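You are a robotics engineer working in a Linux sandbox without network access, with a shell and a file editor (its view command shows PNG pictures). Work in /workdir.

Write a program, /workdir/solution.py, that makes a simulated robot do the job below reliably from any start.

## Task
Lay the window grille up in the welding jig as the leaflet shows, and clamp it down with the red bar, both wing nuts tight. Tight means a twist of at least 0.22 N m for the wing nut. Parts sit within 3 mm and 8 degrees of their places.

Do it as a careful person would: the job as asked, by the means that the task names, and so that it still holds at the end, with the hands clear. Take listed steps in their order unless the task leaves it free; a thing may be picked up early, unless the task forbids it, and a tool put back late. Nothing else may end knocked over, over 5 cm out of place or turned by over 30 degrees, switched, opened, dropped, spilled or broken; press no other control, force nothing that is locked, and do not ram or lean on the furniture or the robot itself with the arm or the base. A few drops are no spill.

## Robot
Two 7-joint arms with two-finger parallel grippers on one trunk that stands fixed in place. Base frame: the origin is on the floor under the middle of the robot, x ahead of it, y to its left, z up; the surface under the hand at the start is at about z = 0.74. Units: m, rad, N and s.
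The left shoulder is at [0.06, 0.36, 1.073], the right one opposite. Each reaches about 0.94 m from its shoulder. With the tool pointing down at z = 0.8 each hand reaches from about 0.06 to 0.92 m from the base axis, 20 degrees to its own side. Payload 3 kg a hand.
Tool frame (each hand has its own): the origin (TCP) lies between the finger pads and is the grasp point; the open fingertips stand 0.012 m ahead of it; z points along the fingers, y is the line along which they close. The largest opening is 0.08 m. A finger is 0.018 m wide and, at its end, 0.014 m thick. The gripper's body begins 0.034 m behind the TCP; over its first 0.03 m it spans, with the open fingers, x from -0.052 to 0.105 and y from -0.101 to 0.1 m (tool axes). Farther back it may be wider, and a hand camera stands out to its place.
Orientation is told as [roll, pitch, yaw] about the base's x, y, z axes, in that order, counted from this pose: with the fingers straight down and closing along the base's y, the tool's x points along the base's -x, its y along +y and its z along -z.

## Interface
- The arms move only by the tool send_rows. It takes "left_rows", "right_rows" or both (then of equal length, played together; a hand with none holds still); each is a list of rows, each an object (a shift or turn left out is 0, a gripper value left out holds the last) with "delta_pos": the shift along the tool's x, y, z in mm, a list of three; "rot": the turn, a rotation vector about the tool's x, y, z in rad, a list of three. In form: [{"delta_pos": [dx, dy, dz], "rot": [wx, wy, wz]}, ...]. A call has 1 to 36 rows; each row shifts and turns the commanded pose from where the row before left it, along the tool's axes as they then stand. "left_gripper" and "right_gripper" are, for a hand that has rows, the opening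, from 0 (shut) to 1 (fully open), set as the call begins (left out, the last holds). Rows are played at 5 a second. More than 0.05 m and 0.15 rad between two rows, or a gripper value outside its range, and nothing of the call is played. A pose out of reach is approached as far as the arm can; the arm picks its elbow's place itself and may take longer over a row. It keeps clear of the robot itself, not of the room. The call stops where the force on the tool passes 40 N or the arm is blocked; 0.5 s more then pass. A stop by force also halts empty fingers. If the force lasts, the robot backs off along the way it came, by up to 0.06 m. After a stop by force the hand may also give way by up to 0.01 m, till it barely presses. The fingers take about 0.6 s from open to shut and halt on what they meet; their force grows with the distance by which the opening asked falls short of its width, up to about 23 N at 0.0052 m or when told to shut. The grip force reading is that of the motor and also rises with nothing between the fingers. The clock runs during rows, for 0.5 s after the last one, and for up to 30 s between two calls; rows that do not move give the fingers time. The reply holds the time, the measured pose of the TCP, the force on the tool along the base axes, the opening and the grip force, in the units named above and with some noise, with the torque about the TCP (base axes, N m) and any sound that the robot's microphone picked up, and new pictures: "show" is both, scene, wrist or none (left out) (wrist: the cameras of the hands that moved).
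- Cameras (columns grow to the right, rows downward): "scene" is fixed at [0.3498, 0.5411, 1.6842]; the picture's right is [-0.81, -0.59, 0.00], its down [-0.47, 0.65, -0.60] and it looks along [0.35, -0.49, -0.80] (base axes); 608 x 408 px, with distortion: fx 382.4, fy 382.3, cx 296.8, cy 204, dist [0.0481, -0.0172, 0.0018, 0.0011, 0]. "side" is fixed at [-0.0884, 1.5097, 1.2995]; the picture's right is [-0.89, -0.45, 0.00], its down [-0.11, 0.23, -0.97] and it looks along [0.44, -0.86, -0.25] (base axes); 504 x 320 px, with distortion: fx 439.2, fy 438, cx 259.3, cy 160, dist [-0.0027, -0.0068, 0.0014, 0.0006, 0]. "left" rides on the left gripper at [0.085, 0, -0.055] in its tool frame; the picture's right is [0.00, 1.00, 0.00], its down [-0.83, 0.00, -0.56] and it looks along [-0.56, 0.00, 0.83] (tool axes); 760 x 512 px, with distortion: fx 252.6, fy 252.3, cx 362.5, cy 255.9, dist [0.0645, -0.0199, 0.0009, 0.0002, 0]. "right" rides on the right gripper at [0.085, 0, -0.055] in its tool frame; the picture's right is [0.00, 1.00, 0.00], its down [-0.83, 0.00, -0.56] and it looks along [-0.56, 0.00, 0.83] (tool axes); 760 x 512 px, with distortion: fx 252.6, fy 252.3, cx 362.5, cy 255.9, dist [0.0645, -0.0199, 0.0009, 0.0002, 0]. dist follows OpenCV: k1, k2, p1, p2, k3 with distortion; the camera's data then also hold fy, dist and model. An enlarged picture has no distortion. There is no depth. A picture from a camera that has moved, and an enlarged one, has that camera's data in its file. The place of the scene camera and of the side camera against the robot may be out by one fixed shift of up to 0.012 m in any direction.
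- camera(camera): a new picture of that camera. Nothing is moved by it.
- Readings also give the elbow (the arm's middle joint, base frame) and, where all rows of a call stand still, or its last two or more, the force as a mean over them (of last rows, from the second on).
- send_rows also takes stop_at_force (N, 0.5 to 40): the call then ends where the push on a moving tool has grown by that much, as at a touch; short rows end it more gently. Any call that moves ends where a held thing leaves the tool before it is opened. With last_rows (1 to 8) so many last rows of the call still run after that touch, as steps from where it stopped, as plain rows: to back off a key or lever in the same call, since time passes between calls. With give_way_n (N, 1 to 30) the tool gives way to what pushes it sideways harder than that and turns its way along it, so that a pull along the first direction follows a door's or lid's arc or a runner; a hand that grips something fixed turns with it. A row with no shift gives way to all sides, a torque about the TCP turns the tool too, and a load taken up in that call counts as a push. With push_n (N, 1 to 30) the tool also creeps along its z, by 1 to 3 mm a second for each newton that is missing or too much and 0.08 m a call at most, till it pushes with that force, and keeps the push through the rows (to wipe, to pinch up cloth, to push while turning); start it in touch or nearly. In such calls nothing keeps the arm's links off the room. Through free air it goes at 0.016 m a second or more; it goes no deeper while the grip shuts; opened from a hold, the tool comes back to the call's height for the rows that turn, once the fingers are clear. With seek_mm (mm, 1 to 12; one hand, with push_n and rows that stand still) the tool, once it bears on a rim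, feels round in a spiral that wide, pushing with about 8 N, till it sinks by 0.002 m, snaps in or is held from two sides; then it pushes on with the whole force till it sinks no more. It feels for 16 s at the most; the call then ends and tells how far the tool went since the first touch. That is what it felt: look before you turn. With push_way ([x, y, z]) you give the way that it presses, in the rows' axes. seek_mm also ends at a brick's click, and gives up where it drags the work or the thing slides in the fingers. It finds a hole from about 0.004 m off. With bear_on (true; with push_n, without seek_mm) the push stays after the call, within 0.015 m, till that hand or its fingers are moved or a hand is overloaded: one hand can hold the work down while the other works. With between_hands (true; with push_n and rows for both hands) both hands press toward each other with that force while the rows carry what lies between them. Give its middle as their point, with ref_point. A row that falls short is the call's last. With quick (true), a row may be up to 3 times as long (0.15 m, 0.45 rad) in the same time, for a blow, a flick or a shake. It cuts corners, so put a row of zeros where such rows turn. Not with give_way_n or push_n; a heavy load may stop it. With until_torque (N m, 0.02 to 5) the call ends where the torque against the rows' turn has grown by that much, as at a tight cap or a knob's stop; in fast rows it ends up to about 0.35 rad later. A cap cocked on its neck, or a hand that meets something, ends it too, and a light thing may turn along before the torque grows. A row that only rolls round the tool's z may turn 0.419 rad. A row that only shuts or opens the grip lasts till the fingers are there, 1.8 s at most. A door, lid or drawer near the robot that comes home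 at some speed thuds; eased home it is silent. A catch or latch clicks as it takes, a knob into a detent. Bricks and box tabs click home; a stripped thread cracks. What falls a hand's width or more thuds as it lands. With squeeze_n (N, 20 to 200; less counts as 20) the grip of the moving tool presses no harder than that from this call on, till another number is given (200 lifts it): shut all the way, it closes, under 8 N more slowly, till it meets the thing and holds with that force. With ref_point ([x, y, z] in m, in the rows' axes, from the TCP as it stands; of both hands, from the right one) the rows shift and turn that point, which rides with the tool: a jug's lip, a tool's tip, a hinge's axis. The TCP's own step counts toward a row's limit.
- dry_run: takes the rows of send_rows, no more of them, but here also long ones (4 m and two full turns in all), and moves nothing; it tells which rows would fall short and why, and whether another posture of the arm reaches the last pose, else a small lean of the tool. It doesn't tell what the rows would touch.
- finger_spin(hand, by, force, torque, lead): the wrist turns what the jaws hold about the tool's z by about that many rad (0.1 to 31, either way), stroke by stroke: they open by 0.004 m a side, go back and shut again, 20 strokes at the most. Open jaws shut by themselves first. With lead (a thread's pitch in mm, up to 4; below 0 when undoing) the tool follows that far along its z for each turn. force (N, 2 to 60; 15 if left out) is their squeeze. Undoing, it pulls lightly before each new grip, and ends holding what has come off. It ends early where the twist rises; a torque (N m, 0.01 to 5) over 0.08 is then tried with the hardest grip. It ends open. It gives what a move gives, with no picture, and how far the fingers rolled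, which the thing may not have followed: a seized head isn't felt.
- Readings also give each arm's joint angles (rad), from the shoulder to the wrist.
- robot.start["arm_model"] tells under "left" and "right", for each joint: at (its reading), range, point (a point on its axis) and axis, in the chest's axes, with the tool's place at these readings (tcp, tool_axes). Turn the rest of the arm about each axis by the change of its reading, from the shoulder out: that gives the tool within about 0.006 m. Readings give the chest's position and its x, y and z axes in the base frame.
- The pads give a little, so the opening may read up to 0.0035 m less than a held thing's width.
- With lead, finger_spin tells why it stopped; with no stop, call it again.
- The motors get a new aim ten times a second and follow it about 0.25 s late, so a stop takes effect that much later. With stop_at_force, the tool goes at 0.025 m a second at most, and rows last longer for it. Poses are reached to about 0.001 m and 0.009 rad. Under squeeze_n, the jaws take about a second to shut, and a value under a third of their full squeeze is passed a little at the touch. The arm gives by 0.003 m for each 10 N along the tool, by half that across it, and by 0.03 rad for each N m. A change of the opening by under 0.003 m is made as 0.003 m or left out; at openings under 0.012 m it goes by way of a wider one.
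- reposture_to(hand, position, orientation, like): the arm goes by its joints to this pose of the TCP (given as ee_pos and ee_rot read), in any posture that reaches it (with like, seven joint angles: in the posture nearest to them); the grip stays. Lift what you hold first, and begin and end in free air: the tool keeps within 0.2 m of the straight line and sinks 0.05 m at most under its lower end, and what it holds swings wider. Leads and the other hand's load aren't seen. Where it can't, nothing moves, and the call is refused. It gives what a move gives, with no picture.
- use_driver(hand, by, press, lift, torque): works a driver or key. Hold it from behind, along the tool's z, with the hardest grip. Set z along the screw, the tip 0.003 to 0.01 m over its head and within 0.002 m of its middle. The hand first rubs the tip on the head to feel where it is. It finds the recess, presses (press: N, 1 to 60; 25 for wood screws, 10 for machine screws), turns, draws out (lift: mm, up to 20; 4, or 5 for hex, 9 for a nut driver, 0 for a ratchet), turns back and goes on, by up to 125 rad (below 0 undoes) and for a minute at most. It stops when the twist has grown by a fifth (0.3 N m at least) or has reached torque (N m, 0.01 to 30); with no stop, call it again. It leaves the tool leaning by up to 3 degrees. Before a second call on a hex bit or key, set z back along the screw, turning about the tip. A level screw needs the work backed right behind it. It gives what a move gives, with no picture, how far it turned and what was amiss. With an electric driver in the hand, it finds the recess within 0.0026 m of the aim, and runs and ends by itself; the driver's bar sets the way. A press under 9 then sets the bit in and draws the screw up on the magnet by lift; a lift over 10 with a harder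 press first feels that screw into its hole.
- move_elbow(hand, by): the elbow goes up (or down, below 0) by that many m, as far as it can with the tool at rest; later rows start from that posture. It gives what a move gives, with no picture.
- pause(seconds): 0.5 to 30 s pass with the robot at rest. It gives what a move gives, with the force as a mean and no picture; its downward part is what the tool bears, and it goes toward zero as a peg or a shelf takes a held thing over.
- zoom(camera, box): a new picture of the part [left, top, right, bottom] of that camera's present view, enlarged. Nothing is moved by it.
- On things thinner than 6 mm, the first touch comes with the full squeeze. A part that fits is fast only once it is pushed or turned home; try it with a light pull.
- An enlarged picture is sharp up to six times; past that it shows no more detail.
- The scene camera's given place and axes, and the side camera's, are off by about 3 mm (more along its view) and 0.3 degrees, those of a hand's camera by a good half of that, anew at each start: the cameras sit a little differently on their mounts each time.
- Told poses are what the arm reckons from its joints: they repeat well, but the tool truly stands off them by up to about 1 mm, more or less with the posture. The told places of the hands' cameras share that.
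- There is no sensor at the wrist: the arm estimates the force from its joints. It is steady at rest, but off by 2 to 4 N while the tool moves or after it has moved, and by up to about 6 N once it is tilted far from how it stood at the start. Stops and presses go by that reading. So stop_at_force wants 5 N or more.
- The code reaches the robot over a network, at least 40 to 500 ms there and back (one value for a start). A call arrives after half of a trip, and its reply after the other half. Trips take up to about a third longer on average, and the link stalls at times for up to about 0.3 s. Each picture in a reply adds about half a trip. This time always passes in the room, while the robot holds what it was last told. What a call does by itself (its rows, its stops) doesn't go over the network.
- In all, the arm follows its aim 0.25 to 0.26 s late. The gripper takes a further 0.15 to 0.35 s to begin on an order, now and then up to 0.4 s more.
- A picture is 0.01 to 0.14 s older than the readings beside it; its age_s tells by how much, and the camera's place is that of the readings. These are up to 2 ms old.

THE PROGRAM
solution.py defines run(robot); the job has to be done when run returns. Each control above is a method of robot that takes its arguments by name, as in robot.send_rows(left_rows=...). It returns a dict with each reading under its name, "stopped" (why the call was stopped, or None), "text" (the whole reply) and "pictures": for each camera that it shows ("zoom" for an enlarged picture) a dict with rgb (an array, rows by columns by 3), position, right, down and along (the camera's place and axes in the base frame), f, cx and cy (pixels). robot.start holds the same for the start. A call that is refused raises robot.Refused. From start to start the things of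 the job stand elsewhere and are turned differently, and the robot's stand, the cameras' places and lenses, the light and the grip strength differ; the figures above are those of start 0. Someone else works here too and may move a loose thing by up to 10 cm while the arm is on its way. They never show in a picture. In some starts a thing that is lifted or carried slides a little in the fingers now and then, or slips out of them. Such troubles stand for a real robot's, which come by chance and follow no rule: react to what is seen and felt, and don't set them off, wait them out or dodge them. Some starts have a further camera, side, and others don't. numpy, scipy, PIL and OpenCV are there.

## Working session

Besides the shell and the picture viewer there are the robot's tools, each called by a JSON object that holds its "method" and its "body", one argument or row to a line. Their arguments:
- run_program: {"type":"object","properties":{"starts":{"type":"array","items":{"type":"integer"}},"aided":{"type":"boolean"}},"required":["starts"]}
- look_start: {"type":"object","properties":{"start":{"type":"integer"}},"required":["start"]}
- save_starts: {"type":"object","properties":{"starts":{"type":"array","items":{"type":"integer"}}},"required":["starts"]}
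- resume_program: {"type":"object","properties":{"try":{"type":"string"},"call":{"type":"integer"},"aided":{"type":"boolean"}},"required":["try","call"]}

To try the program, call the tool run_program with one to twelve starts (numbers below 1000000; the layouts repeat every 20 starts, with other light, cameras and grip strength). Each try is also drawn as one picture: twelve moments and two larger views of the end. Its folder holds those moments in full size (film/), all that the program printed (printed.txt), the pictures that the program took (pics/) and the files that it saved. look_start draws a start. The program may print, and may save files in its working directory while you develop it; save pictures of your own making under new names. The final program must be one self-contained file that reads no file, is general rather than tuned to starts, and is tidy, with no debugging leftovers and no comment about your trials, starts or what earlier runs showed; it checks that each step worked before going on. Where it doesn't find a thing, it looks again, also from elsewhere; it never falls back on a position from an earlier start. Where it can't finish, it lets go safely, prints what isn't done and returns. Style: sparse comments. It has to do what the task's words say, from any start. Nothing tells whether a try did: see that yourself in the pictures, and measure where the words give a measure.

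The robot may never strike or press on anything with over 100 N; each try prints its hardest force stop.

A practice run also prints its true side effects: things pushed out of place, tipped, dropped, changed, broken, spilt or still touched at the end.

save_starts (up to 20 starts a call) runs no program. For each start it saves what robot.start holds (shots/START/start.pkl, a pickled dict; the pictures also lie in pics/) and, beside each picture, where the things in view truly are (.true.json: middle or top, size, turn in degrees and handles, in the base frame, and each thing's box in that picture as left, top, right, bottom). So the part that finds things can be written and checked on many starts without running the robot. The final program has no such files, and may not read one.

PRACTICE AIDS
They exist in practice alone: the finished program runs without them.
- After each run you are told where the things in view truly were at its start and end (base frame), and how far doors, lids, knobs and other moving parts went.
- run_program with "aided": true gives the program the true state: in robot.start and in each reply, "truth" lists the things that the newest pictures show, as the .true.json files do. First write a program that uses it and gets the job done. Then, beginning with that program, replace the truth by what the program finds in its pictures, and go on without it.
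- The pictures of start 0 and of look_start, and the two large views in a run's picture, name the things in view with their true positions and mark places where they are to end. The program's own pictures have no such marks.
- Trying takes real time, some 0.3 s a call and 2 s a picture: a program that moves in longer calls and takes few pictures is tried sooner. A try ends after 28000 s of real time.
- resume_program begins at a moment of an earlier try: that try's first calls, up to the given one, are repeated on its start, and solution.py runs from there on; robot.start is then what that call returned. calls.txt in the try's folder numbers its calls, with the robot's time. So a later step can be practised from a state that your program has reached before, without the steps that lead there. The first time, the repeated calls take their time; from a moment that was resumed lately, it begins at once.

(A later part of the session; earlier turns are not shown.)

```bash
cd /workdir; cat src/40_plan.py
```

```text
# ---------------------------------------------------------------- planning

@dataclass
class Grip:
    """A way to hold a part: the point between the jaws and their width in mm, their direction in degrees."""
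    point: tuple
    angle: float
    width: float
    cost: float = 0.0
    firm: bool = True
    above: float = 6.0
    bites: tuple = (12,)


def wall_grips(line, cost):
    points, tangents = along_line(line * MM, 8 * MM, closed=False)
    return [Grip((*p / MM, 0), np.arctan2(t[1], t[0]) / DEG + 90, 3, cost + norm(p) / 0.03, firm=False)
            for p, t in zip(points, tangents)]


def bar_grips(shape):
    _, half_width, half_height = shape.high / MM
    bites, balanced = (12, 10) if shape is RAIL else (12,), 10 if shape is CLAMP else 45
    return [Grip((x, 0, 0), 90, 2 * half_width, min((x / 30) ** 2, 3 + abs(x) / 20), abs(x) < balanced, half_height,
                 bites) for x in np.arange(-60, 61, 6)]


SHALLOW, DEEP, ANY_BITE = (5.5, 7), (12,), (5.5, 7, 12)
BY_THE_CURLS = Grip((0, -8.5, 0), 0, 16)
GRIPS = {shape: bar_grips(shape) for shape in BARS} | {
    SCROLL: [Grip((0, 2.3, 0), 90, 51.5, bites=SHALLOW), BY_THE_CURLS] + wall_grips(SCROLL_LINE, 1),
    RING: [Grip((0, 0, 0), a, 56, bites=SHALLOW) for a in range(0, 180, 20)] + wall_grips(circle(26), 1),
    DIAMOND: [Grip((0, 0, 0), a, 39, bites=ANY_BITE) for a in (45, 135)]
    + [Grip((12.75 * i, 12.75 * j, 0), 45 * i * j, 3, 1.5, firm=False) for i in (1, -1) for j in (1, -1)],
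    SPEAR: [Grip((x, 0, 0), a, width, cost, bites=ANY_BITE) for x, a, width, cost in
            [(0, 59, 20.6, 0), (0, 121, 20.6, 0), (0, 90, 24, 0.8), (-17, 90, 12, 0.5), (0, 0, 40, 1)]],
    NUT: [Grip((0, 0, 10), 0, 40, above=3), Grip((0, 0, 0), 90, 18, 1.5, firm=False)],
}
FINGER_SKINS = [finger.skin(4.5 * MM) for finger in FINGERS]
HAND_SKIN = np.vstack([Prism([rectangle(*box[:4])], *box[4:]).skin(spacing * MM) for box, spacing in [
    ((-20, 20, -101, 101, -105, -34), 14), ((-52, -20, -22, 22, -85, -47), 14), ((70, 111, -14, 14, -86, -50), 14),
    ((-55, 55, -55, 55, -230, -105), 40)]])
CLOTH_TOP, SLIGHT_DENT = 0.13, 0.042
PAD = lattice(np.linspace(-8.3, 8.3, 18), [0], np.linspace(-5.5, 11.2, 18)) * MM


@functools.lru_cache(64)
def finger_skin(opening):
    return np.vstack([skin + [0, s * opening / 2, 0] for skin, s in zip(FINGER_SKINS, (1, -1))])


class Room:
    """A map of how high things stand on the table, in the jig's frame. The cloth is firm below and soft above."""
    CORNER, CELLS = np.array([-0.5, -0.8]), np.array([950, 1600])

    def __init__(self, jig, cloth, obstacles, failures):
        self.into, self.failures = inv(jig), failures
        heights, covered = self.fixtures().copy(), np.zeros(self.CELLS, np.uint8)
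        covered[self.cells(apply(self.into, cloth))] = 1
        self.into_cloth = MM * cv2.distanceTransform(cv2.dilate(covered, np.ones((5, 5), np.uint8)), cv2.DIST_L2, 3)
        for points in [cloth, *obstacles]:
            q = apply(self.into, points)
            np.maximum.at(heights, self.cells(q), q[:, 2])
        self.near, self.wide = (cv2.dilate(heights, np.ones((n, n), np.uint8)) for n in (3, 15))

    @classmethod
    def cells(cls, q):
        return tuple(np.clip(np.round((q[:, :2] - cls.CORNER) / MM), 0, cls.CELLS - 1).astype(int).T)

    @classmethod
    @functools.cache
    def fixtures(cls):
        q = np.float32(lattice(*map(np.arange, cls.CELLS)) * MM + cls.CORNER)
        leaflet = np.minimum(3 * (q[:, 0] - LEAFLET_FOOT), 0.3) * (np.abs(q[:, 1]) < LEAFLET_HALF_WIDTH)
        heights = np.maximum(ground(q) + 0.8 * MM * (outside(PLATE, q) > 0), TABLE_TOP + leaflet)
        heights[(outside(PLATE, q) < 7 * MM) & (np.abs(q[:, None] - PLATE).min(1).max(1) < 22 * MM)] = 2 * MM
        heights[(q[:, 0] > BACK_WALL) | (q[:, 1] < SIDE_WALL)] = 2
        heights = heights.reshape(cls.CELLS).astype(np.float32)
        posts = np.vstack([post.skin(MM) for post in POSTS])
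        np.maximum.at(heights, cls.cells(posts), posts[:, 2])
        return heights

    def depth(self, points, wide=False):
        q = apply(self.into, points)
        return ((self.wide if wide else self.near)[self.cells(q)] - q[:, 2]).max()

    def cloth_depth(self, points):
        q = apply(self.into, points)
        inside = self.into_cloth[self.cells(q)]
        return np.where(inside > 0, np.minimum(0.05 + 2 * inside, CLOTH_TOP) - q[:, 2], -1).max()

    def dent(self, T):
        """How far the hand reaches into the cloth from the side."""
        q = apply(self.into @ T, HAND_SKIN)
        return (self.into_cloth[self.cells(q)] - np.maximum(q[:, 2] - 0.05, 0) / 2)[q[:, 2] < CLOTH_TOP].max(initial=0)

    def failures_near(self, T):
        """How often a grip like this one has failed."""
        return sum(norm((T - U)[:3, 3]) < 10 * MM and abs(T[:3, 1] @ U[:3, 1]) > 0.95 for U in self.failures)

    def rise(self, T, opening):
        """How much higher the tool must be for the hand to touch nothing."""
        return max(self.depth(apply(T, finger_skin(opening))) + MM, self.depth(apply(T, HAND_SKIN), True) + 5 * MM)


@dataclass
class Plan:
    cost: float
    arm: Arm
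    part: Part
    grip: Grip
    hold: np.ndarray
    opening: float
    goal: np.ndarray
    peek: float = 0.0
    askew: float = 0.0


Hold = collections.namedtuple('Hold', 'grip tool pitch bite firm')


@functools.cache
def pad_offset(pitch, bite):
    """The tool's pose, in a frame on the part's top with z down, when its pads reach this far below the top."""
    T = pose(turn=(0, pitch * DEG, 0))
    pad = apply(T, PAD)
    lowest = pad[:, 2].max() + 0.5 * MM
    return moved(T, (-pad[pad[:, 2] > lowest - bite * MM, 0].mean(), 0, bite * MM - lowest))


def weakness(pitch, bite):
    return (pitch / 30) ** 2 + 2 * np.maximum(1 - bite / (10 + 4 * np.abs(pitch) / 40), 0) ** 1.5


def holds_for(part, bites=None):
    """The ways to take the part; each tool pose is in the part's frame."""
    holds, into, upright = [], inv(part.pose), tilt_of(part.pose) < 50 * DEG
    for grip in GRIPS[part.shape]:
        axis = part.pose[:3, :2] @ [np.cos(grip.angle * DEG), np.sin(grip.angle * DEG)]
        for square in (True, False):
            if not (upright and abs(axis[2]) < 0.35 if square else abs(axis[2]) < 0.7
                    and (abs(axis[2]) > 0.1 or not upright)):
                continue
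            y, z = (axis, -part.pose[:3, 2]) if square else (unit(axis * [1, 1, 0]), -UP)
            for s in (1, -1):
                top = pose(apply(part.pose, np.array(grip.point) * MM) - z * grip.above * MM)
                top[:3, :3] = np.c_[np.cross(s * y, z), s * y, z]
                holds += [Hold(grip, into @ top @ pad_offset(pitch, bite), pitch, bite, grip.firm and square)
                          for pitch in range(-50, 51, 5) for bite in bites or grip.bites]
    return holds


def strain(arm, T):
    """A cost for tool poses near the arm's limits, infinite beyond them."""
    slack, roll = arm.slack(T), np.abs(arm.roll(T)) / (150 * DEG)
    cost = np.maximum(1 - slack / (15 * MM), 0) + 0.3 * roll ** 4
    own_side = (arm.side * (apply_each(T, np.outer([0, -HAND_LENGTH], UP))[..., 1] - arm.border) > 0).all(-1)
    able = (slack > 2 * MM) & (roll < 1) & (T[..., 2, 2] < -0.4) & (arm.wrist_bend(T) > 6 * DEG)
    return np.where(able & own_side, cost, np.inf)


def try_hold(part, hold, room):
    """The hold made shallower as far as the surroundings demand: extra cost, tool in the part's frame, opening."""
    best, down = (np.inf, None, None), (hold.tool @ pose(turn=(0, -hold.pitch * DEG, 0)))[:3, 2]
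    there = part.pose @ hold.tool
    doubt = 0.8 * room.failures_near(there) + max(room.dent(there) - SLIGHT_DENT, 0) / (5 * MM) if room else 0
    doubt += 0.7 * (hold.grip is BY_THE_CURLS and abs(hold.pitch) > 10)
    for play, cost in ((6, 0), (4, 0.05), (2.5, 0.3), (1.5, 0.8)):
        opening = (hold.grip.width + 2 * play) * MM
        rise = max(room.rise(there, opening), 0) if room else 0
        tool, bite = moved(hold.tool, -down * rise), hold.bite - rise / MM
        cost += doubt + weakness(hold.pitch, bite) - weakness(hold.pitch, hold.bite)
        if bite > 4 and cost < best[0] and all(part.shape.distance(apply(tool, skin)).min() > clearance * MM for
                                               skin, clearance in ((finger_skin(opening), 0.4 * play), (HAND_SKIN, 4))):
            best = cost, tool, opening
            if rise == 0:
                break
    return best


def cheapest(bounds, finish, limit=np.inf):
    """The cheapest plan, trying index pairs in the order of the lower bounds of their costs."""
    best = None
    for k in np.argsort(bounds, axis=None)[:2500]:
        if bounds.flat[k] >= limit:
            break
        plan = finish(bounds.flat[k], *np.unravel_index(k, bounds.shape))
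        if plan and plan.cost < limit:
            best, limit = plan, plan.cost
    return best


def release_opening(grip):
    return (grip.width + 4) * MM


def ways_to_lie(shape, place):
    """The poses in which the part may be let go at its place, each with a cost. Square bars may be rolled."""
    spins = [S for S in shape.symmetries if S[2, 2] > 0.99]
    if shape is NUT:
        spins = [moved(S, UP * THREAD_START) for S in turns(24)]
    rolls = np.arange(-25, 26, 2.5) * DEG if shape in SQUARE_BARS else np.zeros(1)
    bulges = 6 * MM * (np.cos(rolls) + np.abs(np.sin(rolls)) - 1)
    goals = [place @ S @ pose((0, -np.sign(r) * b, b), (r, 0, 0)) for S in spins for r, b in zip(rolls, bulges)]
    return np.array(goals), np.tile(np.abs(rolls) / (10 * DEG) + (rolls / (15 * DEG)) ** 2, len(spins))


def blindness(shape, tool):
    """A cost for how poorly the camera sees the nearer end of a held square bar."""
    if shape not in SQUARE_BARS:
        return 0.0
    camera = tool @ CAMERA
    end = shape.high * [np.sign(camera[0, 3]), 0, 1]
    ray = unit(end - camera[:3, 3])
    in_view = ray @ camera[:3, 1] > -0.64 and (end - camera[:3, 3]) @ camera[:3, 2] > 22 * MM
    return 4 * ray[0] ** 2 if in_view else np.inf


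def plan_direct(arm, part, room, limit, place, ideal=False):
    """The best plan that takes the part straight to its place. An ideal plan ignores how it is picked up."""
    holds = [h for h in holds_for(part) if h.firm and (part.shape not in (CLAMP, NUT) or h.pitch == 0)]
    if not holds:
        return None
    tools = np.array([h.tool for h in holds])
    goals, goal_costs = ways_to_lie(part.shape, place)
    puts = goals[None] @ tools[:, None]
    bounds = strain(arm, puts) + goal_costs
    bounds += [[h.grip.cost + weakness(h.pitch, h.bite) + blindness(part.shape, h.tool)] for h in holds]
    if not ideal:
        bounds += 0.5 * strain(arm, part.pose @ tools)[:, None]
    # From a grip on the clamp's middle, the hand has to step ahead for its camera to see a hole or a stud.
    peek = 42 * MM * (part.shape is CLAMP)
    if peek:
        ahead = tools @ pose((peek, 0, 0))
        bounds += 0.5 * (strain(arm, goals[None] @ ahead[:, None]) + strain(arm, part.pose @ ahead)[:, None])
    if part.shape is RING:
        bounds += 3 * (puts[..., :3, 1] @ room.into[0, :3]) ** 2
    if part.shape is NUT:
        bounds[(arm.roll(puts) < 50 * DEG) | (arm.slack(puts) < 15 * MM)] = np.inf
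    tried = functools.cache(lambda i: try_hold(part, holds[i], None if ideal else room))

    def finish(bound, i, j):
        cost, tool, opening = tried(i)
        if tool is not None:
            fall = max(0, *(room.rise(goals[j] @ moved(tool, (x * MM, 0, 0)), release_opening(holds[i].grip)) / MM
                            for x in ((-3, 3) if part.shape is PLAIN else (0,))))
            if fall < 11:
                return Plan(bound + cost + 0.1 * fall + 0.5 * max(fall - 7, 0), arm, part, holds[i].grip, tool, opening,
                            goals[j], peek)

    return cheapest(bounds, finish, limit)


def put_down_poses(shape, tools, spot, jig):
    """For each hold, tool poses that set the part down at the spot, and the part's poses then."""
    turned = np.array([tool_at(spot, yaw * DEG, pitch * DEG)
                       for yaw in range(0, 360, 20) for pitch in range(-65, 66, 5)])
    goals = turned[None] @ inv(tools)[:, None]
    lowest = (goals[..., 2, :3] @ shape.corners[ConvexHull(shape.corners).vertices].T).min(-1)
    goals[..., :3, 3] = spot + UP * (jig[2, 3] + ground(apply(inv(jig), spot)) - spot[2] - lowest)[..., None]
    return goals @ tools[:, None], goals


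def awkwardness(shape, goals):
    """A cost for leaving the part tilted, most of all so far that it topples, or a bar across the table."""
    tilt = np.arccos(np.clip(goals[..., 2, 2] if shape is NUT else np.abs(goals[..., 2, 2]), -1, 1)) / DEG
    return tilt / 15 + 12 * ramp(tilt, 30, 55) + 8 * (shape in BARS) * (1 - np.abs(goals[..., 1, 0]))


def plan_fetch(arm, part, room, limit, spot, onward):
    """The best plan that lays the part at a free spot. onward lists the cost of taking it from there, by its yaw."""
    holds = holds_for(part, (5.5, 12) if part.shape is SCROLL else DEEP)
    if not holds:
        return None
    costs = strain(arm, part.pose @ np.array([h.tool for h in holds]))
    costs += [h.grip.cost + weakness(h.pitch, h.bite) for h in holds]
    tried, pitches = [], collections.Counter()
    for i in np.argsort(costs)[:min((costs < limit).sum(), 900)]:
        cost, tool, opening = try_hold(part, holds[i], room) if pitches[holds[i].pitch] < 6 else (0, None, 0)
        if tool is not None:
            tried.append((costs[i] + cost, holds[i].grip, tool, opening))
            pitches[holds[i].pitch] += 1
    if not tried:
        return None
    puts, goals = put_down_poses(part.shape, np.array([t[2] for t in tried]), spot, inv(room.into))
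    bounds = strain(arm, puts) + awkwardness(part.shape, goals) + [[t[0]] for t in tried]
    bounds += np.interp(np.arctan2(goals[..., 1, 0], goals[..., 0, 0]),
                        np.linspace(0, 2 * np.pi, len(onward), endpoint=False), onward, period=2 * np.pi)

    def finish(bound, i, j):
        _, grip, tool, opening = tried[i]
        fall = max(room.rise(puts[i, j], opening) / MM, 0)
        if fall < (20 if part.shape is NUT else 6):
            return Plan(bound + 0.1 * fall, arm, part, grip, tool, opening, goals[i, j])

    return cheapest(bounds, finish, limit)


def best_plan(planner, arms, parts, room_for, limit=np.inf):
    """The best plan for any arm and part. A square bar turns to fit the jaws, so they may take it askew."""
    best = None
    for part in parts:
        room, square = room_for([part]), part.shape in SQUARE_BARS
        for askew, face, arm in itertools.product((0, 15, -15, 28, -28) if square else (0,),
                                                  (0, 90, -90) if square else (0,), arms):
            turned, extra = part.pose @ pose(turn=((askew + face) * DEG, 0, 0)), abs(askew) / 7
            if face == 0 or tilt_of(turned) < 50 * DEG:
                plan = planner(arm, Part(part.shape, turned), room, limit - extra)
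                if plan:
                    limit = plan.cost + extra
                    best = replace(plan, cost=limit, part=part, askew=(askew + face) * DEG)
    return best


def way_out(arm, part, way, room):
    """How far the part has to slide this way until it can be gripped, or None if something is in its path."""
    holds = [h for h in holds_for(part, DEEP) if h.pitch == 0 and h.grip.firm]
    core = apply(part.pose, 0.7 * part.shape.sparse)
    for length in np.arange(0.02, 0.26, 0.015):
        there = Part(part.shape, moved(part.pose, way * length))
        if room.depth(core + way * (length + 0.015 + 0.3 * part.shape.radius)) > 0:
            return None
        for hold in holds:
            cost, _, opening = try_hold(there, hold, room)
            T = there.pose @ hold.tool
            if cost + strain(arm, T) < 1 and opening / MM > hold.grip.width + 7 and room.dent(T) < SLIGHT_DENT / 2:
                return length + 0.015
    return None


Shove = collections.namedtuple('Shove', 'cost arm part start end from_above')


def first_touch(part, T, way, from_above):
    """Where the tool, turned as in T, starts a shove: behind the part, or on top of its leading end."""
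    corners, tips = apply(part.pose, part.shape.corners), apply(T, finger_skin(0))
    bottom, top, lowest = corners[:, 2].min(), corners[:, 2].max(), tips[:, 2].min()
    if from_above:
        body = apply(part.pose, part.shape.body)
        touch = body[norm(body - part.at - way * 0.7 * part.shape.radius).argmin()]
        return moved(T, np.r_[touch[:2] - tips[tips[:, 2] < lowest + 0.5 * MM, :2].mean(0), top - lowest])
    leading = (tips[tips[:, 2] < lowest + top - bottom] @ way).max()
    return moved(T, way * ((corners @ way).min() - leading - 7 * MM) + UP * (bottom + 2.5 * MM - lowest))


def plan_shoves(arm, part, room):
    """Ways to push or drag a hemmed-in part into the open with shut fingers."""
    height = np.ptp(apply(part.pose, part.shape.corners)[:, 2])
    outward = unit((part.at - arm.shoulder) * [1, 1, 0])
    for angle in yaw_of(part.pose) + np.arange(0, 360, 180 if part.shape in BARS else 30) * DEG:
        way = flat(0, 0, 0, angle)[:3, 0]
        length = way_out(arm, part, way, room)
        stances = itertools.product(range(4), range(0, 41, 5), (0, 12, 20), (0, -4, 4, None)) if length else ()
        for quarter, lean, pitch, aside in stances:
            from_above, aside = aside is None, aside or 0
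            T = moved(tool_at(part.at, angle + quarter * np.pi / 2, -pitch * DEG), np.cross(UP, way) * aside * MM,
                      np.cross(outward, UP) * lean * DEG)
            start = first_touch(part, T, way, from_above)
            path = [moved(start, way * s) for s in np.linspace(0, length + 7 * MM, int(length / 0.015) + 2)]
            cost = strain(arm, start) + strain(arm, path[-1]) + length / 0.1 + way @ outward + 3 * from_above
            cost += (lean + pitch) / 15 + abs(aside) / 4 - quarter % 2 + 2 * room.failures_near(start)
            spare = 0 if from_above else height - 6 * MM
            if np.isfinite(cost) and room.rise(start, 0) <= spare:
                rise, dent = max(0, *(room.rise(U, 0) for U in path)), max(map(room.dent, path))
                if rise <= spare and dent < SLIGHT_DENT:
                    yield Shove(cost + rise / (3 * MM) + dent / (6 * MM), arm, part, raised(start, rise),
                                raised(path[-1], rise), from_above)
```

```bash
cd /workdir; cat tq.py; cat mk.sh; cat build.sh; ls runs | tail -15; grep -n "did not go over\|stopped\|trying again" runs/052_start204/log.txt | head -30
```

```text
import re,sys,numpy as np
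L={int(l.split()[0]):l for l in open(f'runs/{sys.argv[1]}/full.txt')}
for ab in sys.argv[2:]:
    a,b=map(int,ab.split('-'))
    for n in range(a,b+1):
        if n not in L: continue
        l=L[n]; v=[eval(x) for x in re.findall(r'\[[^]]*\]',l)]; w=re.findall(r'\] (0\.\d+) \[',l)
        print(n,l.split()[1][:6],l.split()[2],l.split()[3],v[0],round(v[1][2]*57.3),v[2],v[3][2],*w)
    print()
#!/bin/sh
# mk.sh LIMIT [RUN CALL] [extra statement]
cd /workdir
if [ -z "$2" ]; then echo "def run(robot): go(Job(Spy(robot)),$1,True)" | cat x_dev.py - > x_test.py
else echo "def run(robot): j=Job(Spy(robot)); restore(j,'/workdir/runs/$2/state$3.pkl'); ${4:-pass}; go(j,$1)" | cat x_dev.py - > x_test.py; fi
sh build.sh x_test.py; python -c "import solution"
#!/bin/sh
cd /workdir; cat src/*.py > lib.py; cat lib.py $1 > solution.py
050_start201
050_start206
050_start209
050_start213
050_start216
051_start201
052_start200
052_start204
052_start205
052_start208
052_start211
052_start214
052_start215
052_start217
052_start219
57:    #91 ! ['stopped in row 10 (left hand): the held thing left the tool']
58:the twisted bar slipped out of the fingers; trying again
62:the twisted bar is not where it was; trying again
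65:the twisted bar needs another grip; trying again
68:the twisted bar needs another grip; trying again
83:the twisted bar needs another grip; trying again
86:the twisted bar needs another grip; trying again
141:    #192 ! ['stopped in row 5 (right hand): touch']
142:    #194 ! ['stopped in row 5 (right hand): touch']
143:    #196 ! ['stopped in row 5 (right hand): touch']
144:    #198 ! ['stopped in row 5 (right hand): touch']
145:the fingers met something beside the scroll; trying again
149:the scroll needs another grip; trying again
184:the ring is not where it was; trying again
268:    #365 ! ['stopped in row 6 (right hand): touch']
269:    #367 ! ['stopped in row 5 (right hand): touch']
270:    #369 ! ['stopped in row 4 (right hand): touch']
271:    #371 ! ['stopped in row 5 (right hand): touch']
273:the wing nut did not go over the stud; trying again
274:    #373 ! ['stopped in row 4 (right hand): touch']
287:    #389 ! ['stopped in row 5 (right hand): touch']
288:    #391 ! ['stopped in row 4 (right hand): touch']
289:    #393 ! ['stopped in row 4 (right hand): touch']
290:    #395 ! ['stopped in row 5 (right hand): touch']
292:the wing nut did not go over the stud; trying again
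293:    #397 ! ['stopped in row 7 (right hand): touch']
298:    #407 ! ['stopped in row 5 (right hand): the held thing left the tool']
299:the wing nut slipped out of the fingers; trying again
312:    #421 ! ['stopped in row 5 (right hand): touch']
313:    #423 ! ['stopped in row 4 (right hand): touch']
```

```bash
cd /workdir; python tq.py 052_start204 360-412; sed -n 262,340p runs/052_start204/log.txt; cat x_dev.py
```

```text
360 send_r r 792.8 [0.6579, -0.0531, 0.8143] 135 [-1.1, -0.7, 0.0] -0.11 0.039
362 send_r r 794.8 [0.6589, -0.0535, 0.8103] 135 [-0.3, 0.0, -0.3] -0.12 0.039
364 send_r r 796.7 [0.6578, -0.0532, 0.8072] 135 [-0.6, 0.0, -0.1] -0.18 0.039
365 send_r r 798.5 [0.6585, -0.054, 0.8055] 135 [-1.4, -2.6, 2.0] -0.05 0.039
366 send_r r 802.2 [0.6577, -0.0536, 0.8057] 135 [-1.0, -3.6, 3.6] -0.16 0.039
367 send_r r 803.9 [0.6575, -0.0535, 0.8057] 135 [-1.2, -3.2, 3.0] -0.18 0.039
368 send_r r 807.6 [0.6578, -0.0533, 0.8059] 134 [-1.9, -6.1, 4.6] -0.08 0.039
369 send_r r 809.2 [0.6582, -0.0517, 0.8062] 135 [0.1, -1.2, 0.9] -0.11 0.039
370 send_r r 813.7 [0.658, -0.0542, 0.8044] 135 [-3.0, -2.9, -1.5] 0.11 0.039
371 send_r r 815.3 [0.6577, -0.055, 0.8009] 135 [-2.1, -1.2, 0.0] 0.09 0.039
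372 send_r r 819.6 [0.4394, -0.0029, 0.7689] 80 [-0.3, 0.5, 0.2] 0.09 0.039
373 send_r r 821.2 [0.4393, -0.002, 0.7592] 80 [-1.1, 0.3, 1.1] 0.07 0.039
374 send_r r 823.3 [0.4393, -0.002, 0.7592] 80 [-0.8, 0.5, 0.6] 0.07 0.049
375 send_r r 825.8 [0.4397, -0.0029, 0.799] 80 [-0.1, -0.9, 0.2] -0.11 0.049
376 send_r r 829.5 [0.4852, 0.039, 0.917] 43 [-0.1, -1.1, 0.2] -0.1 0.08
378 send_r r 833.3 [0.4393, -0.0033, 0.7897] 80 [-0.8, 1.3, 0.3] -0.09 0.0518
380 send_r r 836.2 [0.4393, -0.004, 0.7752] 80 [-0.3, 0.0, 0.7] 0.02 0.0518
381 send_r r 838.3 [0.4398, -0.0038, 0.7579] 80 [0.0, 1.0, 0.6] 0.2 0.0518
382 send_r r 840.4 [0.4398, -0.0038, 0.7578] 80 [-0.3, 0.9, 0.5] 0.21 0.039
383 send_r r 842.1 [0.4393, -0.0037, 0.7716] 80 [-0.2, 0.5, -0.8] 0.02 0.039
384 send_r r 846.2 [0.6573, -0.053, 0.8143] 135 [-0.9, -0.7, -0.7] -0.05 0.039
386 send_r r 848.2 [0.6572, -0.0527, 0.8094] 135 [-2.2, -1.0, 0.2] -0.11 0.039
388 send_r r 850.2 [0.6572, -0.0527, 0.807] 135 [-2.0, -0.9, 1.0] -0.11 0.039
389 send_r r 851.9 [0.6574, -0.0526, 0.8066] 135 [-1.7, -1.3, 1.4] -0.08 0.039
390 send_r r 855.6 [0.6571, -0.0533, 0.8055] 135 [-1.9, -2.4, 1.4] -0.13 0.039
391 send_r r 857.2 [0.6572, -0.0531, 0.8057] 135 [-1.4, -2.0, 2.0] -0.13 0.039
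392 send_r r 860.9 [0.6573, -0.053, 0.806] 135 [-2.9, -3.5, 3.2] -0.1 0.039
393 send_r r 862.5 [0.6578, -0.052, 0.8064] 135 [-0.4, -1.4, 0.7] -0.08 0.039
394 send_r r 866.6 [0.6568, -0.0538, 0.8047] 135 [-2.8, -3.5, -0.5] -0.1 0.039
395 send_r r 868.2 [0.6562, -0.0543, 0.8006] 135 [-1.4, -2.7, 0.5] -0.04 0.039
396 send_r r 872.5 [0.4401, -0.0013, 0.7702] 81 [-0.7, 0.6, -0.2] -0.05 0.039
397 send_r r 874.6 [0.4408, -0.0012, 0.7589] 80 [0.0, 0.0, -0.5] -0.03 0.039
398 send_r r 876.7 [0.4408, -0.0011, 0.7589] 80 [0.0, 0.4, -0.5] -0.03 0.049
399 send_r r 879.2 [0.4408, -0.0011, 0.7986] 80 [-0.1, 0.2, -1.3] -0.03 0.049
400 send_r r 882.0 [0.4527, 0.0582, 0.9159] 77 [1.1, 0.4, 0.6] 0.09 0.08
402 send_r r 885.1 [0.4407, -0.0026, 0.7899] 81 [-0.3, -0.2, 0.3] -0.14 0.0518
404 send_r r 887.8 [0.4404, -0.003, 0.7751] 81 [-0.4, 0.3, 0.5] 0.19 0.0518
405 send_r r 889.9 [0.4406, -0.0031, 0.7585] 81 [-0.1, 1.1, 0.1] 0.02 0.0518
406 send_r r 892.1 [0.4406, -0.003, 0.7586] 81 [-0.5, 1.0, -0.1] 0.04 0.039
407 send_r r 893.5 [0.4404, -0.0029, 0.7731] 81 [-0.3, -0.7, 3.2] -0.09 0.009
408 send_r r 897.5 [0.5022, 0.0064, 0.9164] 9 [0.5, 0.6, -0.6] 0.12 0.08
410 send_r r 902.1 [0.438, -0.0031, 0.7899] 77 [0.4, -1.0, 0.1] 0.01 0.0518
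412 send_r r 904.3 [0.4383, -0.0014, 0.7738] 77 [-0.5, -1.4, -0.7] -0.01 0.0518

  #361 track 0.97 [-0.1 -0.1  0.2][-0.1  0.1 -0. ]
  #361 track 0.98 [-0.2  0.1  0.1][-0.1 -0.  -0. ]
  #363 register 0.47 n597 [-0.3 -0.8  1.6][ 0.  -0.  -0.3]
  #363 track 0.94 [-0.1  0.1 -0.1][-0.5 -0.5  0. ]
  #363 track 0.95 [ 0.1 -0.1  0.2][0.1 0.1 0. ]
  #363 track 0.95 [ 0.1 -0.1  0.2][0.1 0.1 0. ]
    #365 ! ['stopped in row 6 (right hand): touch']
    #367 ! ['stopped in row 5 (right hand): touch']
    #369 ! ['stopped in row 4 (right hand): touch']
    #371 ! ['stopped in row 5 (right hand): touch']
  #371 lower False [-0.4 -1.9  4.3][-0.1  0.  -0. ] F[-2.1, -1.2, 0.0] w39.0 partz 36.8
the wing nut did not go over the stud; trying again
    #373 ! ['stopped in row 4 (right hand): touch']
  #377 observe wi88 wi71/t40
  #377 pick r c0.0 at[438.8  -5.  743. ] t0 g0/0/40 o52 tcp13 p-0 roll0 sl133 to [656.9 -54.5]
  #379 again 0.95 [-0.1 -0.3  3.7][-0.3  0.1  0.1] 
  #382 grip 39.0
  #385 register 0.45 n614 [-0.8 -0.3  1.2][ 0.   0.  -0.6]
  #385 track 0.97 [0.  0.2 0.2][ 0.7 -0.5  0.1]
  #385 track 0.97 [0.2 0.  0.4][ 0.8 -0.4  0.1]
  #385 track 0.97 [0.  0.2 0.2][ 0.7 -0.5  0.1]
  #387 register 0.46 n571 [-0.7 -0.5  1.4][ 0.   0.  -0.5]
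  #387 track 0.99 [ 0.  0. -0.][ 0.1  0.  -0. ]
  #387 track 1.00 [ 0.1 -0.1  0.1][ 0.1  0.1 -0. ]
  #387 track 0.99 [ 0.  0. -0.][ 0.1  0.  -0. ]
    #389 ! ['stopped in row 5 (right hand): touch']
    #391 ! ['stopped in row 4 (right hand): touch']
    #393 ! ['stopped in row 4 (right hand): touch']
    #395 ! ['stopped in row 5 (right hand): touch']
  #395 lower False [-1.1 -1.8  3.7][-0. -0.  0.] F[-1.4, -2.7, 0.5] w39.0 partz 36.2
the wing nut did not go over the stud; trying again
    #397 ! ['stopped in row 7 (right hand): touch']
  #401 observe wi87 wi71/t40
  #401 pick r c0.0 at[439.8  -3.9 743.1] t0 g0/0/40 o52 tcp13 p-0 roll0 sl133 to [656.9 -54.5]
  #403 again 0.95 [ 0.2 -0.4  3.7][-0.3  0.1 -0. ] 
  #406 grip 39.0
    #407 ! ['stopped in row 5 (right hand): the held thing left the tool']
the wing nut slipped out of the fingers; trying again
  #409 observe wi88 wi71/t40
  #409 pick r c0.8 at[437.2  -4.4 743.4] t0 g0/0/40 o52 tcp13 p0 roll0 sl133 to [656.9 -54.5]
  #411 again 0.93 [0.6 1.  2.1][-0.  0. -0.] 
  #414 grip 39.0
  #417 register 0.45 n626 [-0.8 -0.1  1.2][ 0.   0.  -0.5]
  #417 track 0.94 [ 0.7 -0.7 -0.3][ 0.1  0.2 -0.4]
  #417 track 0.94 [ 0.7 -0.8 -0.3][ 0.1  0.3 -0.4]
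  #417 track 0.94 [ 0.7 -0.7 -0.3][ 0.1  0.2 -0.4]
  #419 register 0.48 n595 [-0.8 -0.9  1.6][ 0.  -0.  -0.5]
  #419 track 0.98 [ 0.1 -0.   0.1][ 0.  -0.   0.1]
  #419 track 0.98 [ 0.1 -0.   0.1][ 0.  -0.   0.1]
  #419 track 0.98 [ 0.1 -0.   0.1][ 0.  -0.   0.1]
    #421 ! ['stopped in row 5 (right hand): touch']
    #423 ! ['stopped in row 4 (right hand): touch']
    #425 ! ['stopped in row 5 (right hand): touch']
    #427 ! ['stopped in row 5 (right hand): touch']
  #427 lower False [-1.6 -1.9  3.9][-0.2  0.4  0. ] F[-4.6, -1.6, 1.5] w39.0 partz 36.4
the wing nut did not go over the stud; trying again
    #429 ! ['stopped in row 4 (right hand): touch']
  #433 observe wi86 wi71/t40
  #433 pick r c0.8 at[441.5  -4.2 743.1] t0 g0/0/40 o52 tcp13 p-0 roll0 sl133 to [656.9 -54.5]
  #435 again 0.95 [-0.  -0.3  3.6][-0.3  0.1  0.1] 
  #438 grip 39.0
  #441 register 0.47 n620 [-0.8 -0.4  1.3][ 0.   0.  -0.6]
  #441 track 0.95 [-0.   0.   0.1][-0.4 -0.5  0. ]
  #441 track 0.96 [ 0.2 -0.2  0.4][ 0.2  0.1 -0.1]
  #441 track 0.96 [ 0.  -0.1  0.3][ 0.2  0.1 -0. ]
  #443 register 0.45 n584 [-0.6 -0.5  1.3][ 0.   0.  -0.6]
  #443 track 0.98 [ 0.1 -0.1  0.1][0.1 0.1 0. ]
  #443 track 0.98 [ 0.1 -0.1  0.1][0.1 0.1 0. ]
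  #443 track 0.98 [ 0.1 -0.1  0.1][0.1 0.1 0. ]
    #445 ! ['stopped in row 5 (right hand): touch']
    #447 ! ['stopped in row 5 (right hand): touch']
    #449 ! ['stopped in row 4 (right hand): touch']
    #451 ! ['stopped in row 5 (right hand): touch']
  #451 lower False [-1.2 -2.2  3.9][0.1 0.1 0.1] F[-4.7, -2.1, 1.1] w39.0 partz 36.4
the wing nut did not go over the stud; trying again
    #452 ! ['stopped in row 16 (right hand): the force on the tool passed its limit at 49 N (the readings are from after the stop)']
the right arm was stopped on its way; trying again
    #453 ! ['stopped in row 3 (right hand): the force on the tool passed its limit at 62 N (the readings are from after the stop)']
the right arm was stopped on its way; trying again


import pickle,time,traceback
np.set_printoptions(precision=1,suppress=True,linewidth=200)
def dump(name,obj): pickle.dump(obj,open(name+'.pkl','wb'))
def pack(v): return dict(rgb=v.rgb.astype(np.uint8),position=v.eye,right=v.pose[:3,0],down=v.pose[:3,1],along=v.pose[:3,2],f=v.focal[0],cx=v.centre[0]+.5,cy=v.centre[1]+.5,hidden=v.hidden)
class Spy:
    n=0; truth=[]; elbow=0
    def __init__(s,r): s.r=r; s.start=r.start; s.Refused=r.Refused
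    def __getattr__(s,k):
        def f(**a):
            Spy.n+=1; r=getattr(s.r,k)(**a)
            if r.get('truth'): Spy.truth=r['truth']
            if 'right_elbow' in r:
                Spy.elbow=min(Spy.elbow,r['right_elbow'][1]); h='left' if 'left_rows' in a or a.get('hand')=='left' else 'right'
                builtins.print(Spy.n,k,h[0],r['time'],*[r[h+x] for x in ('_ee_pos','_ee_rot','_force','_torque','_width','_joint angles','_elbow')],r.get('stopped'),r.get('fingers rolled',''),file=open('full.txt','a'))
            if r.get('stopped') or 'reach' in r['text'] or 'sound' in r['text']: print(f'    #{Spy.n} !',[l.replace('the force on the tool changed by as much as was asked','touch').split('; the comm')[0][:130] for l in r['text'].split('\n') if 'reach' in l or 'stopped' in l or 'sound' in l])
            return r
        return f
def rel(A,B): return f'{(A[:3,3]-B[:3,3])*1e3}{turn_between(B,A)/DEG}'
def wrap(cls,name,after):
    f=getattr(cls,name)
    def g(self,*a,**k):
        r=f(self,*a,**k); t=after(self,r,*a,**k)
        if t: print(f'  #{Spy.n} {name}',t)
        return r
    setattr(cls,name,g)
def desc(p):
    if not p: return 'none'
    H=p.hold
    return f'{p.arm.name[0]} c{p.cost:.1f} at{p.part.at*1e3} t{tilt_of(p.part.pose)/DEG:.0f} g{p.grip.point[0]:.0f}/{p.grip.angle:.0f}/{p.grip.width:.0f} o{p.opening*1e3:.0f} tcp{H[2,3]*1e3:.0f} p{np.arcsin(H[2,0])/DEG:.0f} roll{tilt_of(p.goal)/DEG:.0f} sl{p.arm.slack(p.goal@H)*1e3:.0f}'
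def draw(v,things,name):
    im=(255*(v.rgb[:,:,::-1]/255)**.7).astype(np.uint8).copy()
    for sh,T in things:
        for u in v.project(apply(T,sh.points[sh.seen_from(apply(inv(T),v.eye))])): cv2.circle(im,tuple(np.round(np.clip(u,-9,2000)*4).astype(int).tolist()),4,(0,0,255),-1,shift=2)
    cv2.putText(im,name,(5,22),0,.8,(0,255,255),2); cv2.imwrite(name+'.jpg',im)
def note(view,shape,guess,found): draw(view,[(shape,found)],view.file); dump(view.file,dict(pack(view),shape=shape.name,guess=guess,found=found))
_track=track; quiet=[0]
def track(shape,poses,view,*a,**k):
    r=_track(shape,poses,view,*a,**k)
    if not quiet[0]: print(f'  #{Spy.n} track {r.score:.2f}',rel(r.pose,poses[len(poses)//2])); note(view,shape,poses[len(poses)//2],r.pose)
    return r
_again=find_again
def find_again(part,view):
    quiet[0]=1; r=_again(part,view); quiet[0]=0
    print(f'  #{Spy.n} again {r.score:.2f}',rel(r.pose,part.pose),true_of(part.shape,part.at)); note(view,part.shape,part.pose,r.pose); return r
_correct=Arm.correct
def correct(self,view,error): Spy.corr=rel(error@flat(*self.tool[:3,3]),flat(*self.tool[:3,3])); _correct(self,view,error)
Arm.correct=correct
def a_look(s,v,*a,**k): Spy.view=v; v.file=f'o{Spy.n:04d}'
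wrap(Arm,'look',a_look)
def true_of(shape,at):
    c=[t for t in Spy.truth if shape.name in t['name']]
    if not c: return ''
    t=min(c,key=lambda t:norm(t['centre']-at)); return f"true {t['centre']} y{t['yaw']} t{t['tilt']}"
def a_inspect(s,r,arm,shape,place):
    p=r[0]
    draw(Spy.view,[(shape,p.pose)],f'o{Spy.n:04d}'); dump(f'o{Spy.n:04d}',dict(pack(Spy.view),shape=shape.name,guess=place,found=p.pose)); return f'{r[1]*1e3:.1f} {p.score:.2f} {rel(p.pose,place)} '+true_of(shape,p.at)
def a_observe(s,r,spot,*a):
    draw(Spy.view,[(p.shape,p.pose) for p in s.loose],f'o{Spy.n:04d}'); dump(f'o{Spy.n:04d}',dict(pack(Spy.view),jig=s.jig,placed=[(p.shape.name,p.pose) for p in s.placed]))
    return ' '.join(f'{p.shape.name[:2]}{p.score*100:.0f}'+(f'/t{tilt_of(p.pose)/DEG:.0f}' if tilt_of(p.pose)>.02 else '') for p in s.loose)
wrap(Job,'inspect',a_inspect); wrap(Job,'observe',a_observe)
wrap(Job,'register',lambda s,r,*a: f'{r.score:.2f} n{r.count} {rel(r.pose,s.jig)}' if r.score<.7 or r.count<80 or norm(r.pose[:3,3]-s.jig[:3,3])>.0015 else '')
_pick=Job.pick
def pick(s,plan): print(f'  #{Spy.n} pick',desc(plan),'to',plan.goal[:2,3]*1e3); _pick(s,plan)
Job.pick=pick
wrap(Arm,'grip',lambda s,r,o: f'{s.width*1e3:.1f}' if o==0 else '')
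wrap(Job,'lower',lambda s,r,arm,final,*a: f'{r} {rel(arm.tool,final)} F{arm.reply[arm.name+"_force"]} w{arm.width*1e3:.1f} partz {((arm.tool@arm.load.pose)[2,3]-s.jig[2,3])*1e3:.1f}')
def state(j): return dict(n=Spy.n,jig=j.jig,cloth=j.cloth,loose=[(p.shape.name,p.pose,p.score,getattr(p.view,'file',None)) for p in j.loose],placed=[(p.shape.name,p.pose,p.score) for p in j.placed],arms=[(a.mount,a.frame,a.bias) for a in j.arms])
def restore(j,f):
    d=pickle.load(open(f,'rb')); N={s.name:s for s in SHAPES}; j.jig,j.cloth=d['jig'],d['cloth']; Spy.n+=d['n']
    def vw(o):
        import glob,os
        fs=[g for g in sorted(glob.glob('/workdir/runs/*_'+f.split('/')[-2].split('_')[1]+f'/{o}.pkl')) if os.path.dirname(g)<=os.path.dirname(f)]
        p=pickle.load(open(fs[-1],'rb')); v=View(p); v.hidden=p['hidden']; v.file=o; return v
    j.loose,j.placed=([Part(N[e[0]],e[1],e[2],vw(e[3]) if len(e)>3 and e[3] else None) for e in d[k]] for k in ('loose','placed'))
    for a,(m,f,b) in zip(j.arms,d['arms']): a.mount,a.frame,a.bias=m,f,b; a.read(a.reply); a.border=j.jig[1,3]-.2*a.side
_fill=Job.fill
def fill(s,shape,place):
    print(f'#{Spy.n} == {len(s.placed)} {shape.name} cpu{time.process_time():.0f} mem{__import__("resource").getrusage(0).ru_maxrss//1000}'); dump(f'state{Spy.n}',state(s)); _fill(s,shape,place)
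Job.fill=fill
def go(j,limit,survey=False):
    count=[0]; _init=Mishap.__init__
    def init(s,what,spot=None):
        count[0]+=1
        if count[0]>limit: raise Unfinished(what)
        _init(s,what,spot)
    Mishap.__init__=init
    try:
        if survey: j.find_jig(); j.survey()
        j.assemble(); j.clear_hands(); print('DONE',Spy.n,'mishaps',count[0],f'elbow {Spy.elbow-j.jig[1,3]+.605:.3f} cpu {time.process_time():.0f}')
    except Exception as e: dump(f'state{Spy.n}',state(j)); print('UNFINISHED',Spy.n,repr(e),'' if isinstance(e,Unfinished) else traceback.format_exc()[-600:])
_tighten=Job.tighten
def tighten(s): print(f'#{Spy.n} == tighten'); dump(f'state{Spy.n}',state(s)); _tighten(s)
wrap(Job,'turn_nut',lambda s,r,p,a:f'{a/DEG:.0f} {r}')
wrap(Job,'take_hub',lambda s,r,p,w:f'{r[0].name[0]} {w} yaw {yaw_of(r[1].pose)/DEG:.0f} roll {r[0].roll(r[0].tool)/DEG:.0f}')
Job.tighten=tighten
wrap(Arm,'reposture',lambda s,r,q:f'{s.angles}')
wrap(Job,'shove',lambda s,r,p:f'c{p.cost:.1f} above {p.from_above} {(p.end-p.start)[:3,3]*1e3} '+true_of(p.part.shape,p.end[:3,3]))
wrap(Job,'review',lambda s,r,*a:f'{len(s.placed)}')
import builtins
def print(*a):
    builtins.print(*a,file=open('log.txt','a'))
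    if str(a[0]).startswith(('DONE','UNFIN')) or 'holds' in str(a[0]): builtins.print(*a)
def dropping(seed):
    rng=np.random.default_rng(seed); done=set(); _lay=Job.lay
    def lay(s,plan):
        if len(s.placed) in done: return _lay(s,plan)
        done.add(len(s.placed)); arm=plan.arm; a=arm.tool; b=plan.goal@inv(arm.load.pose); k=rng.uniform(.3,1)
        T=arm.path([b],.02,a); T=T[int(k*(len(T)-1))]; T=raised(T,s.jig[2,3]+.04-apply(T@arm.load.pose,arm.load.shape.corners)[:,2].min())
        s.travel(arm,T); arm.grip(arm.width+.006); arm.load=None; raise Mishap('DROPPED',arm.tool[:3,3])
    Job.lay=lay
wrap(Job,'look_for',lambda s,r,shape,*a: ' '.join(f'{p.score:.2f}{p.at*1e3}t{tilt_of(p.pose)/DEG:.0f} '+true_of(shape,p.at) for p in s.loose if p.shape is shape and s.on_top(p))+(' MISSING' if s.missing(shape) else ''))
_ff=fit_fallen
def fit_fallen(shape,T,views,jig,others):
    r=_ff(shape,T,views,jig,others); v=views[1]
    if r.score>=getattr(v,'best',0): v.best=r.score; note(v,shape,T,r.pose)
    return r
```

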